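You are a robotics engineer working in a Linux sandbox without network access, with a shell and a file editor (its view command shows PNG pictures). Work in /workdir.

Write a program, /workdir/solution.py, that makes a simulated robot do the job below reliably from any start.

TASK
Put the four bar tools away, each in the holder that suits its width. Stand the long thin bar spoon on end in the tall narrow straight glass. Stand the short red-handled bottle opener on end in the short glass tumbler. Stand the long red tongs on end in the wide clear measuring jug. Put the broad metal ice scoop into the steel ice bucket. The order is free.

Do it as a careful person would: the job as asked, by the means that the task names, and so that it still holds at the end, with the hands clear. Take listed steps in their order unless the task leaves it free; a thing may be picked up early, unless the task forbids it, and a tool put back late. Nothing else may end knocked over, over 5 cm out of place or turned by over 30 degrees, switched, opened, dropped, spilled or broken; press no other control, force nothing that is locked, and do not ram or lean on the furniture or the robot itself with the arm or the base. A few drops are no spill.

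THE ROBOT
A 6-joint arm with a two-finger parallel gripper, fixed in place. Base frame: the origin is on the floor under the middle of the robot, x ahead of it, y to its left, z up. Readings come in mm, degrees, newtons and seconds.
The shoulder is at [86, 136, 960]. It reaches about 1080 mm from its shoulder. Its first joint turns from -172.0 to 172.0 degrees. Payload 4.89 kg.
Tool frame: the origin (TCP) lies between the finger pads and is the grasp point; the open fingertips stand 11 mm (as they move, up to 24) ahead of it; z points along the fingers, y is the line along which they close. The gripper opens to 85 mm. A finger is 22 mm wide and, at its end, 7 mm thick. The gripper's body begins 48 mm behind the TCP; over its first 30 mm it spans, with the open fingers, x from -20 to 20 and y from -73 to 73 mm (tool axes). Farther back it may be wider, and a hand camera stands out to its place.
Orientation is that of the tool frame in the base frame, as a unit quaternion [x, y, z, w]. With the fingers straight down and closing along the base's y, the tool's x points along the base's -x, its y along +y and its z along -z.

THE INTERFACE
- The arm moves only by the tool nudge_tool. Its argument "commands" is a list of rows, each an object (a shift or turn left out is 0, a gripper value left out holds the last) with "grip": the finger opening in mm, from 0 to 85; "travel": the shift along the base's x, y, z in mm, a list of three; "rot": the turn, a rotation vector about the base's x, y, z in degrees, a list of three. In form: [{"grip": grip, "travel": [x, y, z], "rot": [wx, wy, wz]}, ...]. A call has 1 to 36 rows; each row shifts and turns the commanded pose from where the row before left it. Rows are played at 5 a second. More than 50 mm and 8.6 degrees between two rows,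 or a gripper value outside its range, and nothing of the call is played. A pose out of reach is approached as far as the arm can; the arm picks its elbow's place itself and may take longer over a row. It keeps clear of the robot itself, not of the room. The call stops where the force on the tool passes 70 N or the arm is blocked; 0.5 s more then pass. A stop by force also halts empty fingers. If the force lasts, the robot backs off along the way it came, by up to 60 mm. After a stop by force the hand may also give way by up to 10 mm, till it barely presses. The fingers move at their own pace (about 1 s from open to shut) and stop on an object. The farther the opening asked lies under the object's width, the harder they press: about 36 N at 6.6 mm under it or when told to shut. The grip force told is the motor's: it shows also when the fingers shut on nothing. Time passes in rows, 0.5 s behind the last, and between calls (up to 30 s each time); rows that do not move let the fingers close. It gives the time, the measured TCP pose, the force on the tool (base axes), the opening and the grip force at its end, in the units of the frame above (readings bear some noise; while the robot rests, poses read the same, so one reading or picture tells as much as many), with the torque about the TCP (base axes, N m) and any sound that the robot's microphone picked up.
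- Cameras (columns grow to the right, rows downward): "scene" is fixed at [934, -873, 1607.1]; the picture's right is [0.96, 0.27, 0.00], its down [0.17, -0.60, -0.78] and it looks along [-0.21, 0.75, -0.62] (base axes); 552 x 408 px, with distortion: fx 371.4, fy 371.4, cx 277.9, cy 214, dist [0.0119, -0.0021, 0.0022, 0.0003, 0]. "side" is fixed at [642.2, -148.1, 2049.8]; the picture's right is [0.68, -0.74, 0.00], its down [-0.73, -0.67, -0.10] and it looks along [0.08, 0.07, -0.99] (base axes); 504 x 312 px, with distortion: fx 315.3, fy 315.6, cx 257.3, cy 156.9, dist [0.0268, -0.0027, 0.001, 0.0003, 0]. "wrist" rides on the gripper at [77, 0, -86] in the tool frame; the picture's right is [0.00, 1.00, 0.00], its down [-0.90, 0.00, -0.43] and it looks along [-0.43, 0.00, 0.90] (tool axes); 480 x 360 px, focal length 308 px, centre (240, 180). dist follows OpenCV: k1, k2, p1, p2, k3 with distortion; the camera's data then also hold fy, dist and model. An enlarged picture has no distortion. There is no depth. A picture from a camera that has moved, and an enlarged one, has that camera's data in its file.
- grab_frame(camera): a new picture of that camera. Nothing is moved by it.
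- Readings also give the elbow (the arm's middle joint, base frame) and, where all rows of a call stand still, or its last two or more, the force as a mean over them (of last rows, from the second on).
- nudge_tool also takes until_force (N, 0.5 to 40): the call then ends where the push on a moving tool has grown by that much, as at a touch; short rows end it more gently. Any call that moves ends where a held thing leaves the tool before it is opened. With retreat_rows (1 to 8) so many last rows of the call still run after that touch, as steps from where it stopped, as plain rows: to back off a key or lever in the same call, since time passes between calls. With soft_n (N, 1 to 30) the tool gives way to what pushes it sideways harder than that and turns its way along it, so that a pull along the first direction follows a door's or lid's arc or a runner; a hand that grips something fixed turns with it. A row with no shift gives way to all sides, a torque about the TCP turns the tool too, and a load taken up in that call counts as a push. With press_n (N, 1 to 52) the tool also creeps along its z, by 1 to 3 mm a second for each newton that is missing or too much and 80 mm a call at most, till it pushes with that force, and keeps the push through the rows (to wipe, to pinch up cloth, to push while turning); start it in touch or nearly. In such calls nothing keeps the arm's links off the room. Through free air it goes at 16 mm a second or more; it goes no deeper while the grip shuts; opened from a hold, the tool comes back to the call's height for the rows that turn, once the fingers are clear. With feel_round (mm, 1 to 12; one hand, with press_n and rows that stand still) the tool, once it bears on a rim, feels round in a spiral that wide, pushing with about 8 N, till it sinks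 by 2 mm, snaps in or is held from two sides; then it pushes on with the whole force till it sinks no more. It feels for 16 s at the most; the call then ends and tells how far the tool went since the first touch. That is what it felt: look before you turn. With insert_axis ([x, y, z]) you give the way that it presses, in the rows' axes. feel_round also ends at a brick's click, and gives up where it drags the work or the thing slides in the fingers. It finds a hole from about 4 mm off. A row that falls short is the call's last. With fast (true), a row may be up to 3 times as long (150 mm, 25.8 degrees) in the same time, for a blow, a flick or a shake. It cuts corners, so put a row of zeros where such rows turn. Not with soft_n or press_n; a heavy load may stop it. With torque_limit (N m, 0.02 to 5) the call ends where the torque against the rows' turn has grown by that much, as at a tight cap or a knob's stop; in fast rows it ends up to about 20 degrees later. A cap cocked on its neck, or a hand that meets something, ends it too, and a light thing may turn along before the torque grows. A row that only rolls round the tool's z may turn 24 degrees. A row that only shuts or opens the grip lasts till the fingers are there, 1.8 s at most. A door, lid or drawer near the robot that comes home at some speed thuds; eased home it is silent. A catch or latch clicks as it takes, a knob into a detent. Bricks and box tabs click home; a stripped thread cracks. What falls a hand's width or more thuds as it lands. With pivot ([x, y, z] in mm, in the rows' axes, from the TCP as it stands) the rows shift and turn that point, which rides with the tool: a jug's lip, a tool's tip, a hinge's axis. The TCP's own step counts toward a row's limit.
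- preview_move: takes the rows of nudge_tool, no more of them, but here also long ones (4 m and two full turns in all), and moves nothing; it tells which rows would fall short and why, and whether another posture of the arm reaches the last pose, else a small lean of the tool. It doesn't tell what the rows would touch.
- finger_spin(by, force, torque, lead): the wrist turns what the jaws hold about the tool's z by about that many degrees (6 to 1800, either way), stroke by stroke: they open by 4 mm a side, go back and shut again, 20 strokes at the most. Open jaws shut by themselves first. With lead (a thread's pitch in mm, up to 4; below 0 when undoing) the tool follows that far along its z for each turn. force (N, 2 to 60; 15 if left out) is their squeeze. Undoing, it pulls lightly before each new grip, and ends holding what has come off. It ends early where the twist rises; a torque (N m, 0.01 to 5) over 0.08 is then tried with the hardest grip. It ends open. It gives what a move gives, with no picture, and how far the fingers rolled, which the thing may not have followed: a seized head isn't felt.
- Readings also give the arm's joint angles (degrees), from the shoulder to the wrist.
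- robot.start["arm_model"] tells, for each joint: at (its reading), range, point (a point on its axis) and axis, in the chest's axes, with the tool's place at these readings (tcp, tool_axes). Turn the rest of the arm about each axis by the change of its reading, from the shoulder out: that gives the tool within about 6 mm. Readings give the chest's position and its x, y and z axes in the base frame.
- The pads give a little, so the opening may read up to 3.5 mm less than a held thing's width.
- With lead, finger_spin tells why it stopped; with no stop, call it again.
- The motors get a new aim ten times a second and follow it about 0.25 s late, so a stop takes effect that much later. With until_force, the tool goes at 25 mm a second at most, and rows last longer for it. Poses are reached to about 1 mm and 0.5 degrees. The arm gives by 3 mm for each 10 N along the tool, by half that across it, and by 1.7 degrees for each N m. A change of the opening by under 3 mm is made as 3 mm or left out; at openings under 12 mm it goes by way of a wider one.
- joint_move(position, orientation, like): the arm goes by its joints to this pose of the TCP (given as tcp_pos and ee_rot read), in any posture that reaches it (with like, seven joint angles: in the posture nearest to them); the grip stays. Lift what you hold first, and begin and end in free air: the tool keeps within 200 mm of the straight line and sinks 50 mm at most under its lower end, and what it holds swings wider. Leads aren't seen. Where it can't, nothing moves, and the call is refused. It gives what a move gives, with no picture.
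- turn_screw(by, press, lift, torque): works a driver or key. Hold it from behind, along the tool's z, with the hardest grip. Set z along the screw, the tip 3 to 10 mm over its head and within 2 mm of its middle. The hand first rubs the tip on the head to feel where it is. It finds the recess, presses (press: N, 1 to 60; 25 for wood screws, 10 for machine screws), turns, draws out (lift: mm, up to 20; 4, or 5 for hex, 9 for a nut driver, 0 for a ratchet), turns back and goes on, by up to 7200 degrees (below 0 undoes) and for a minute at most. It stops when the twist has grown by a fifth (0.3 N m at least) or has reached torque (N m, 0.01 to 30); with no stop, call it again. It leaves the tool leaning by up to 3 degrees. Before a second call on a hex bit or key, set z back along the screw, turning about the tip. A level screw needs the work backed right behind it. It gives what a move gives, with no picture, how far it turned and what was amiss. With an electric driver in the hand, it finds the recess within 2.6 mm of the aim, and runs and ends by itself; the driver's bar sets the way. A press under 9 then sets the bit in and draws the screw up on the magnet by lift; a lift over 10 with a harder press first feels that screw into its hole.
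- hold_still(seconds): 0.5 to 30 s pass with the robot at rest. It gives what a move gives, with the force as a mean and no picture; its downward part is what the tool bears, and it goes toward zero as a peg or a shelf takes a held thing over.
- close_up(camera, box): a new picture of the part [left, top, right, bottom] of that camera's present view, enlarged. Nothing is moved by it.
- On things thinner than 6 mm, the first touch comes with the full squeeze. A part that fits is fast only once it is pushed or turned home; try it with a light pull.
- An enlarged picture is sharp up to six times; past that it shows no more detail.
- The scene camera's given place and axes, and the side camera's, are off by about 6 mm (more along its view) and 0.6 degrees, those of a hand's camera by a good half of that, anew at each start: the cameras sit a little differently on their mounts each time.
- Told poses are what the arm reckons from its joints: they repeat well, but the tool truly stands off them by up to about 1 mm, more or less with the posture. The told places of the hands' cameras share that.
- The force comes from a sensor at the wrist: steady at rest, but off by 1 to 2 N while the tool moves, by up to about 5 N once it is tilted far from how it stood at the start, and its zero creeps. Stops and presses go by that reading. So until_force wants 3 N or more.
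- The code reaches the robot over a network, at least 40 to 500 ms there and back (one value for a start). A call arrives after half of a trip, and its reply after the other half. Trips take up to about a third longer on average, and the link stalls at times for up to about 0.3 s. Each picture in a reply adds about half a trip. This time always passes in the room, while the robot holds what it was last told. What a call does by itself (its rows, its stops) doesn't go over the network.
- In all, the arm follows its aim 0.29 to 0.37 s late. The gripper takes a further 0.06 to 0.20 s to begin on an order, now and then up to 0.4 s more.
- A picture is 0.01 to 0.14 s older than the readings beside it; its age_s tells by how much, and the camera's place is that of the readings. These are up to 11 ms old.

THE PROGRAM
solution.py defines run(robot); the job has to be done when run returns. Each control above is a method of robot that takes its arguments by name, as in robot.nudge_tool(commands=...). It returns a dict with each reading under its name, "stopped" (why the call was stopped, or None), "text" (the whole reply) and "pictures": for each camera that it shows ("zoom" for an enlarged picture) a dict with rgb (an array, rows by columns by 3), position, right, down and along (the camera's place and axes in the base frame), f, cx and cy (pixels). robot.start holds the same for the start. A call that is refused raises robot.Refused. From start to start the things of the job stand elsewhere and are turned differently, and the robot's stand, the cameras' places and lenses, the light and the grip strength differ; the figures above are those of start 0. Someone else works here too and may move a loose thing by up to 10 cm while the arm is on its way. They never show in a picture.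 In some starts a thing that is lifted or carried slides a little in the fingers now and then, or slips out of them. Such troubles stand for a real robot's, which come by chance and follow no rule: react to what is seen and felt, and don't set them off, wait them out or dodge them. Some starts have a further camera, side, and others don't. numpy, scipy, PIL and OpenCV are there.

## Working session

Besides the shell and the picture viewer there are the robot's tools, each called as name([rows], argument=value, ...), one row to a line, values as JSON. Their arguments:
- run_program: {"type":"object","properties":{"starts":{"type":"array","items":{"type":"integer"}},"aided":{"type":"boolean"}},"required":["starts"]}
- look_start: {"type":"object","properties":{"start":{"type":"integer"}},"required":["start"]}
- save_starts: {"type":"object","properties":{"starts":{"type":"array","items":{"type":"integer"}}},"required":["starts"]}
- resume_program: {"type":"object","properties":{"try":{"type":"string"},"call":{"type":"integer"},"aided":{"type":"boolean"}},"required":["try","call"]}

Start 0 reads:
t: 0.0
tcp_pos: [380.8, 76.0, 1329.2]
ee_rot: [0.0, 1.0, 0.0, 0.0]
contact_force: [0.0, 0.0, 0.0]
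wrist_torque: [0.0, 0.0, 0.0]
grip_width: 85.2
gripper_force: 0.0
joint angles: [-10.7, -18.0, 0.0, 76.1, 58.1, 90.0, -10.6]
elbow: [-68.1, 31.0, 1364.1]
chest position: [-0.0, -0.1, 960.0]
chest axes: [[1.0, -0.0002, 0.0], [0.0002, 1.0, 0.0], [0.0, 0.0, 1.0]]
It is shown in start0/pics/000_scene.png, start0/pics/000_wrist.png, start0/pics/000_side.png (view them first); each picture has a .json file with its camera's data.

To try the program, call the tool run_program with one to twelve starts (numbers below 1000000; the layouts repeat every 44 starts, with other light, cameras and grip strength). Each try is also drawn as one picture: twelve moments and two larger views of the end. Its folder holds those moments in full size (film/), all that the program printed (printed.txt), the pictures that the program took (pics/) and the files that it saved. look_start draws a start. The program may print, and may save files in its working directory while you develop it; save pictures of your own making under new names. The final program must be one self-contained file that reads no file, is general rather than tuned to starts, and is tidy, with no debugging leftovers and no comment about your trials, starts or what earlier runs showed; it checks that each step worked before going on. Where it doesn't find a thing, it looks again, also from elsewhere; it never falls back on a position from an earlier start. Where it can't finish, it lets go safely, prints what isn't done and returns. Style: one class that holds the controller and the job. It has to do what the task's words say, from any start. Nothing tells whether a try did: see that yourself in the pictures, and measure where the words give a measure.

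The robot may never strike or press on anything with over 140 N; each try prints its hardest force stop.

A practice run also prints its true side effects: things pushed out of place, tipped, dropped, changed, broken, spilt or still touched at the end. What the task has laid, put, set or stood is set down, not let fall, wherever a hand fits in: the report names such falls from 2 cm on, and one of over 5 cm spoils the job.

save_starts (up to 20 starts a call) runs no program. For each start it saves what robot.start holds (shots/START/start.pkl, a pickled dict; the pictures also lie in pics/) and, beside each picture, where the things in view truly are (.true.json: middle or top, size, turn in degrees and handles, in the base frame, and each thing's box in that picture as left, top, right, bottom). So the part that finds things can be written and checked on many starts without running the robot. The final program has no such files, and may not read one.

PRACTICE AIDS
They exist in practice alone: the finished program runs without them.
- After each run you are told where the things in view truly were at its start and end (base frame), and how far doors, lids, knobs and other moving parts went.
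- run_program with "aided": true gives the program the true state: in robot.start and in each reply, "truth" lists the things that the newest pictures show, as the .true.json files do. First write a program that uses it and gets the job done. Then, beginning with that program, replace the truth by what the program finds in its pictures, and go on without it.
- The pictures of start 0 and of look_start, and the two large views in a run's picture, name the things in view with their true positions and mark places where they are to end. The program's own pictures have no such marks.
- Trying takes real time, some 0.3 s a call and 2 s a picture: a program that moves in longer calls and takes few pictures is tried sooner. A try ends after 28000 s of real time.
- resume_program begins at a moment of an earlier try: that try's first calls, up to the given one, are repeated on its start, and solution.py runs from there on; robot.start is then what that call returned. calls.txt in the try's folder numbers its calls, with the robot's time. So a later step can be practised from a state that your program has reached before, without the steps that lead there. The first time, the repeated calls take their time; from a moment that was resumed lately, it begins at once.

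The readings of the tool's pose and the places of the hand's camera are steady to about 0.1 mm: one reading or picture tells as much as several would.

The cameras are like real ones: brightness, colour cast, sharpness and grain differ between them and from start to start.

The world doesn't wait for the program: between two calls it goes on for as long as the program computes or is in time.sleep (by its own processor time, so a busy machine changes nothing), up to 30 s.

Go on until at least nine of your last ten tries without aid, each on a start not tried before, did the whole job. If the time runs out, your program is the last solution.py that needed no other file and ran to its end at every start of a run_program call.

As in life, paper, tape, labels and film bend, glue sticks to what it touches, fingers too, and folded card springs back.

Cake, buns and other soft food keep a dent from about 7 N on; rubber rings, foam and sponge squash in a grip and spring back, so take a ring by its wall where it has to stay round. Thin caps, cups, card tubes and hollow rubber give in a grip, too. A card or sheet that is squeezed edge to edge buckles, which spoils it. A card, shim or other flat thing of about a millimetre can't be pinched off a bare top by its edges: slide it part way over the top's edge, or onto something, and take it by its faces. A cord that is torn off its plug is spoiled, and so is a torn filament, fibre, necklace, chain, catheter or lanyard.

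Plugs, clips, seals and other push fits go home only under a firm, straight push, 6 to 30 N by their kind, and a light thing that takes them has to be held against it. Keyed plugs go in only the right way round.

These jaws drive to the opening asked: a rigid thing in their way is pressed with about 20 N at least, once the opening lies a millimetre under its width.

```bash
cd /workdir; ls -laR . | head -50; cat start0/pics/*.json; nproc; free -g; python3 -c "import numpy, scipy, cv2, PIL; print(numpy.__version__, scipy.__version__, cv2.__version__, PIL.__version__)"; pip list 2>/dev/null
```

```text
.:
total 16
drwxr-xr-x  4 agent agent 4096 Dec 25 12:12 .
drwxr-xr-x 22 root  root  4096 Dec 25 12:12 ..
drwxr-xr-x  2 agent agent 4096 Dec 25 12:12 pics
drwxr-xr-x  3 agent agent 4096 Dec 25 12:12 start0

./pics:
total 8
drwxr-xr-x 2 agent agent 4096 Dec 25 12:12 .
drwxr-xr-x 4 agent agent 4096 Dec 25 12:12 ..

./start0:
total 12
drwxr-xr-x 3 agent agent 4096 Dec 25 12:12 .
drwxr-xr-x 4 agent agent 4096 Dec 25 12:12 ..
drwxr-xr-x 2 agent agent 4096 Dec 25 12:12 pics

./start0/pics:
total 804
drwxr-xr-x 2 agent agent   4096 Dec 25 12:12 .
drwxr-xr-x 3 agent agent   4096 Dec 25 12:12 ..
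-rw-r--r-- 1 agent agent    273 Jan  1  1970 000_scene.json
-rw-r--r-- 1 agent agent 322220 Jan  1  1970 000_scene.png
-rw-r--r-- 1 agent agent    274 Jan  1  1970 000_side.json
-rw-r--r-- 1 agent agent 232945 Jan  1  1970 000_side.png
-rw-r--r-- 1 agent agent    194 Jan  1  1970 000_wrist.json
-rw-r--r-- 1 agent agent 245472 Jan  1  1970 000_wrist.png
{"position": [934.0, -873.0, 1607.1], "right": [0.9625, 0.2713, 0.0], "down": [0.1684, -0.5975, -0.784], "along": [-0.2127, 0.7546, -0.6208], "f": 371.4, "cx": 277.9, "cy": 214.0, "fy": 371.4, "dist": [0.0119, -0.0021, 0.0022, 0.0003, 0], "model": "radial", "age_s": 0.108}{"position": [642.2, -148.1, 2049.8], "right": [0.6764, -0.7365, 0.0], "down": [-0.7327, -0.6729, -0.1023], "along": [0.0754, 0.0692, -0.9948], "f": 315.3, "cx": 257.3, "cy": 156.9, "fy": 315.6, "dist": [0.0268, -0.0027, 0.001, 0.0003, 0], "model": "radial", "age_s": 0.084}{"position": [304.1, 76.3, 1415.3], "right": [0.0006, 1.0, -0.0001], "down": [0.9034, -0.0004, 0.4289], "along": [0.4289, -0.0003, -0.9034], "f": 307.9, "cx": 240.0, "cy": 180.0, "age_s": 0.089}2
               total        used        free      shared  buff/cache   available
Mem:               3           0           3           0           0           3
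Swap:              0           0           0
2.3.5 1.16.1 4.12.0 12.3.0
```

View /workdir/start0/pics/000_scene.png

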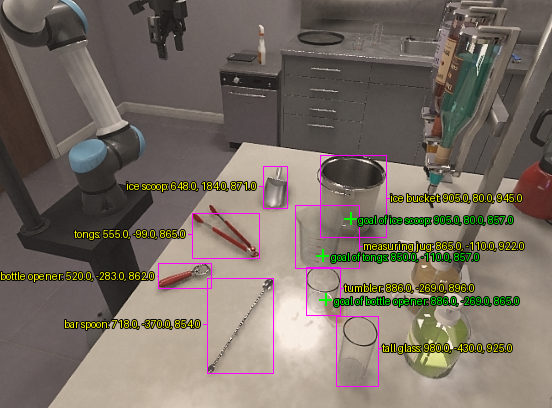

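View /workdir/start0/pics/000_wrist.png

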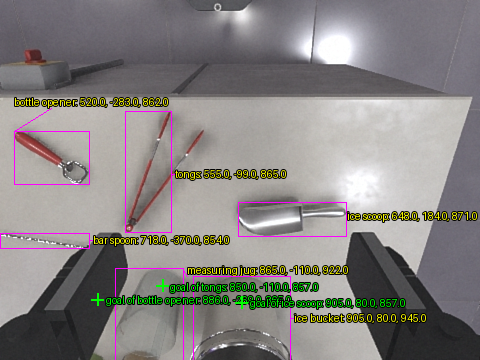

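View /workdir/start0/pics/000_side.png

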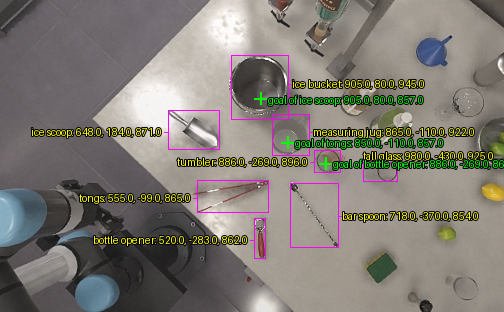

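save_starts(starts=[0,1,2,3,4,5,6,7,8,9,10,11,12,13,14,15,16,17,18,19])

```text
shots/0: start.pkl, pics/000_scene.true.json, pics/000_wrist.true.json, pics/000_side.true.json
shots/1: start.pkl, pics/000_scene.true.json, pics/000_wrist.true.json, pics/000_side.true.json
shots/2: start.pkl, pics/000_scene.true.json, pics/000_wrist.true.json, pics/000_side.true.json
shots/3: start.pkl, pics/000_scene.true.json, pics/000_wrist.true.json, pics/000_side.true.json
shots/4: start.pkl, pics/000_scene.true.json, pics/000_wrist.true.json, pics/000_side.true.json
shots/5: start.pkl, pics/000_scene.true.json, pics/000_wrist.true.json, pics/000_side.true.json
shots/6: start.pkl, pics/000_scene.true.json, pics/000_wrist.true.json, pics/000_side.true.json
shots/7: start.pkl, pics/000_scene.true.json, pics/000_wrist.true.json, pics/000_side.true.json
shots/8: start.pkl, pics/000_scene.true.json, pics/000_wrist.true.json, pics/000_side.true.json
shots/9: start.pkl, pics/000_scene.true.json, pics/000_wrist.true.json, pics/000_side.true.json
shots/10: start.pkl, pics/000_scene.true.json, pics/000_wrist.true.json, pics/000_side.true.json
shots/11: start.pkl, pics/000_scene.true.json, pics/000_wrist.true.json, pics/000_side.true.json
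shots/12: start.pkl, pics/000_scene.true.json, pics/000_wrist.true.json, pics/000_side.true.json
shots/13: start.pkl, pics/000_scene.true.json, pics/000_wrist.true.json, pics/000_side.true.json
shots/14: start.pkl, pics/000_scene.true.json, pics/000_wrist.true.json, pics/000_side.true.json
shots/15: start.pkl, pics/000_scene.true.json, pics/000_wrist.true.json, pics/000_side.true.json
shots/16: start.pkl, pics/000_scene.true.json, pics/000_wrist.true.json, pics/000_side.true.json
shots/17: start.pkl, pics/000_scene.true.json, pics/000_wrist.true.json, pics/000_side.true.json
shots/18: start.pkl, pics/000_scene.true.json, pics/000_wrist.true.json, pics/000_side.true.json
shots/19: start.pkl, pics/000_scene.true.json, pics/000_wrist.true.json, pics/000_side.true.json
```

```bash
cd /workdir; ls -R shots/0; cat shots/0/pics/000_scene.true.json; echo; python3 -c "
import pickle
d=pickle.load(open('shots/0/start.pkl','rb'))
for k,v in d.items():
    if k=='pictures':
        for c,p in v.items(): print(c,{a:(b if a!='rgb' else b.shape) for a,b in p.items()})
    else: print(k,repr(v))
"
```

```text
shots/0:
pics
start.pkl

shots/0/pics:
000_scene.json
000_scene.png
000_scene.true.json
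000_side.json
000_side.png
000_side.true.json
000_wrist.json
000_wrist.png
000_wrist.true.json
{"time_s": 0.0, "things": [{"name": "bar spoon", "centre": [718.0, -370.0, 854.0], "size": [290.0, 24.0, 7.0], "yaw": 78.0, "tilt": 0, "foot_top_z": [850.0, 857.0], "handles": [[709.0, -413.0, 853.0]], "box": [207, 278, 273, 373]}, {"name": "tall glass", "centre": [980.0, -430.0, 925.0], "size": [64.0, 62.0, 150.0], "yaw": -20.0, "tilt": 0, "foot_top_z": [850.0, 1000.0], "box": [336, 316, 378, 386]}, {"name": "bottle opener", "centre": [520.0, -283.0, 862.0], "size": [140.0, 41.0, 23.0], "yaw": 47.0, "tilt": 0, "foot_top_z": [850.0, 873.0], "handles": [[498.0, -306.0, 861.0]], "box": [158, 263, 211, 288]}, {"name": "tumbler", "centre": [886.0, -269.0, 896.0], "size": [80.0, 78.0, 92.0], "yaw": 133.0, "tilt": 0, "foot_top_z": [850.0, 942.0], "box": [306, 267, 340, 315]}, {"name": "tongs", "centre": [555.0, -99.0, 865.0], "size": [269.0, 45.0, 30.0], "yaw": 149.0, "tilt": 0, "foot_top_z": [850.0, 880.0], "handles": [[589.0, -103.0, 865.0]], "box": [192, 213, 259, 258]}, {"name": "measuring jug", "centre": [865.0, -110.0, 922.0], "size": [173.0, 120.0, 145.0], "yaw": 0.0, "tilt": 0, "foot_top_z": [850.0, 995.0], "handles": [[945.0, -110.0, 930.0]], "box": [295, 205, 359, 268]}, {"name": "ice scoop", "centre": [648.0, 184.0, 871.0], "size": [219.0, 75.0, 41.0], "yaw": 98.0, "tilt": 0, "foot_top_z": [850.0, 891.0], "handles": [[637.0, 248.0, 875.0]], "box": [263, 166, 287, 208]}, {"name": "ice bucket", "centre": [905.0, 80.0, 945.0], "size": [190.0, 187.0, 190.0], "yaw": -87.0, "tilt": 0, "foot_top_z": [850.0, 1040.0], "box": [320, 155, 386, 237]}]}
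stopped None
text 't: 0.0\ntcp_pos: [380.8, 76.0, 1329.2]\nee_rot: [0.0, 1.0, 0.0, 0.0]\ncontact_force: [0.0, 0.0, 0.0]\nwrist_torque: [0.0, 0.0, 0.0]\ngrip_width: 85.2\ngripper_force: 0.0\njoint angles: [-10.7, -18.0, 0.0, 76.1, 58.1, 90.0, -10.6]\nelbow: [-68.1, 31.0, 1364.1]\nchest position: [-0.0, -0.1, 960.0]\nchest axes: [[1.0, -0.0002, 0.0], [0.0002, 1.0, 0.0], [0.0, 0.0, 1.0]]'
t 0.0
tcp_pos [380.8, 76.0, 1329.2]
ee_rot [0.0, 1.0, 0.0, 0.0]
contact_force [0.0, 0.0, 0.0]
wrist_torque [0.0, 0.0, 0.0]
grip_width 85.2
gripper_force 0.0
joint angles [-10.7, -18.0, 0.0, 76.1, 58.1, 90.0, -10.6]
elbow [-68.1, 31.0, 1364.1]
chest position [-0.0, -0.1, 960.0]
chest axes [[1.0, -0.0002, 0.0], [0.0002, 1.0, 0.0], [0.0, 0.0, 1.0]]
scene {'position': array([ 934. , -873. , 1607.1]), 'right': array([0.9625, 0.2713, 0.    ]), 'down': array([ 0.1684, -0.5975, -0.784 ]), 'along': array([-0.2127,  0.7546, -0.6208]), 'f': 371.4, 'cx': 277.9, 'cy': 214.0, 'fy': 371.4, 'dist': array([ 0.0119, -0.0021,  0.0022,  0.0003,  0.    ]), 'model': 'radial', 'age_s': 0.108, 'rgb': (408, 552, 3)}
wrist {'position': array([ 304.1,   76.3, 1415.3]), 'right': array([ 6.e-04,  1.e+00, -1.e-04]), 'down': array([ 9.034e-01, -4.000e-04,  4.289e-01]), 'along': array([ 4.289e-01, -3.000e-04, -9.034e-01]), 'f': 307.9, 'cx': 240.0, 'cy': 180.0, 'age_s': 0.089, 'rgb': (360, 480, 3)}
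side {'position': array([ 642.2, -148.1, 2049.8]), 'right': array([ 0.6764, -0.7365,  0.    ]), 'down': array([-0.7327, -0.6729, -0.1023]), 'along': array([ 0.0754,  0.0692, -0.9948]), 'f': 315.3, 'cx': 257.3, 'cy': 156.9, 'fy': 315.6, 'dist': array([ 0.0268, -0.0027,  0.001 ,  0.0003,  0.    ]), 'model': 'radial', 'age_s': 0.084, 'rgb': (312, 504, 3)}
arm_model {'at': [-10.66, -18.02, 0.0, 76.13, 58.07, 89.98, -10.64], 'range': [[-170.0, 170.0], [-95.0, 112.0], [0.0, 0.0], [2.0, 164.0], [-66.0, 273.0], [-170.0, 170.0], [-175.0, 175.0]], 'point': [[60.0, 0.0, 0.0], [85.5, 135.6, 0.0], [85.5, 135.6, 0.0], [-67.9, 31.2, 404.2], [259.2, -30.4, 611.2], [282.7, 94.4, 611.2], [380.9, 76.0, 511.1]], 'axis': [[0.0, 0.0, 1.0], [0.185, 0.9827, 0.0], [0.0, 0.0, 0.0], [0.185, 0.9827, 0.0], [-0.185, -0.9827, 0.0], [-0.9827, 0.185, 0.0008], [-0.0007, 0.0005, -1.0]], 'slides': [False, False, False, False, False, False, False], 'tcp': [380.8, 76.0, 369.1], 'tool_axes': [[-1.0, 0.0003, 0.0007], [0.0003, 1.0, 0.0005], [-0.0007, 0.0005, -1.0]]}
```

save_starts(starts=[20,21,22,23,24,25,26,27,28,29,30,31,32,33,34,35,36,37,38,39])

```text
shots/20: start.pkl, pics/000_scene.true.json, pics/000_wrist.true.json, pics/000_side.true.json
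shots/21: start.pkl, pics/000_scene.true.json, pics/000_wrist.true.json, pics/000_side.true.json
shots/22: start.pkl, pics/000_scene.true.json, pics/000_wrist.true.json, pics/000_side.true.json
shots/23: start.pkl, pics/000_scene.true.json, pics/000_wrist.true.json, pics/000_side.true.json
shots/24: start.pkl, pics/000_scene.true.json, pics/000_wrist.true.json, pics/000_side.true.json
shots/25: start.pkl, pics/000_scene.true.json, pics/000_wrist.true.json, pics/000_side.true.json
shots/26: start.pkl, pics/000_scene.true.json, pics/000_wrist.true.json, pics/000_side.true.json
shots/27: start.pkl, pics/000_scene.true.json, pics/000_wrist.true.json, pics/000_side.true.json
shots/28: start.pkl, pics/000_scene.true.json, pics/000_wrist.true.json, pics/000_side.true.json
shots/29: start.pkl, pics/000_scene.true.json, pics/000_wrist.true.json, pics/000_side.true.json
shots/30: start.pkl, pics/000_scene.true.json, pics/000_wrist.true.json, pics/000_side.true.json
shots/31: start.pkl, pics/000_scene.true.json, pics/000_wrist.true.json, pics/000_side.true.json
shots/32: start.pkl, pics/000_scene.true.json, pics/000_wrist.true.json, pics/000_side.true.json
shots/33: start.pkl, pics/000_scene.true.json, pics/000_wrist.true.json, pics/000_side.true.json
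shots/34: start.pkl, pics/000_scene.true.json, pics/000_wrist.true.json, pics/000_side.true.json
shots/35: start.pkl, pics/000_scene.true.json, pics/000_wrist.true.json, pics/000_side.true.json
shots/36: start.pkl, pics/000_scene.true.json, pics/000_wrist.true.json, pics/000_side.true.json
shots/37: start.pkl, pics/000_scene.true.json, pics/000_wrist.true.json, pics/000_side.true.json
shots/38: start.pkl, pics/000_scene.true.json, pics/000_wrist.true.json, pics/000_side.true.json
shots/39: start.pkl, pics/000_scene.true.json, pics/000_wrist.true.json, pics/000_side.true.json
```

save_starts(starts=[40,41,42,43,44,45,46,47,48,49,50,51,52,53,54,55,56,57,58,59])

```text
shots/40: start.pkl, pics/000_scene.true.json, pics/000_wrist.true.json, pics/000_side.true.json
shots/41: start.pkl, pics/000_scene.true.json, pics/000_wrist.true.json, pics/000_side.true.json
shots/42: start.pkl, pics/000_scene.true.json, pics/000_wrist.true.json, pics/000_side.true.json
shots/43: start.pkl, pics/000_scene.true.json, pics/000_wrist.true.json, pics/000_side.true.json
shots/44: start.pkl, pics/000_scene.true.json, pics/000_wrist.true.json, pics/000_side.true.json
shots/45: start.pkl, pics/000_scene.true.json, pics/000_wrist.true.json, pics/000_side.true.json
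shots/46: start.pkl, pics/000_scene.true.json, pics/000_wrist.true.json, pics/000_side.true.json
shots/47: start.pkl, pics/000_scene.true.json, pics/000_wrist.true.json, pics/000_side.true.json
shots/48: start.pkl, pics/000_scene.true.json, pics/000_wrist.true.json, pics/000_side.true.json
shots/49: start.pkl, pics/000_scene.true.json, pics/000_wrist.true.json, pics/000_side.true.json
shots/50: start.pkl, pics/000_scene.true.json, pics/000_wrist.true.json, pics/000_side.true.json
shots/51: start.pkl, pics/000_scene.true.json, pics/000_wrist.true.json, pics/000_side.true.json
shots/52: start.pkl, pics/000_scene.true.json, pics/000_wrist.true.json, pics/000_side.true.json
shots/53: start.pkl, pics/000_scene.true.json, pics/000_wrist.true.json, pics/000_side.true.json
shots/54: start.pkl, pics/000_scene.true.json, pics/000_wrist.true.json, pics/000_side.true.json
shots/55: start.pkl, pics/000_scene.true.json, pics/000_wrist.true.json, pics/000_side.true.json
shots/56: start.pkl, pics/000_scene.true.json, pics/000_wrist.true.json, pics/000_side.true.json
shots/57: start.pkl, pics/000_scene.true.json, pics/000_wrist.true.json, pics/000_side.true.json
shots/58: start.pkl, pics/000_scene.true.json, pics/000_wrist.true.json, pics/000_side.true.json
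shots/59: start.pkl, pics/000_scene.true.json, pics/000_wrist.true.json, pics/000_side.true.json
```

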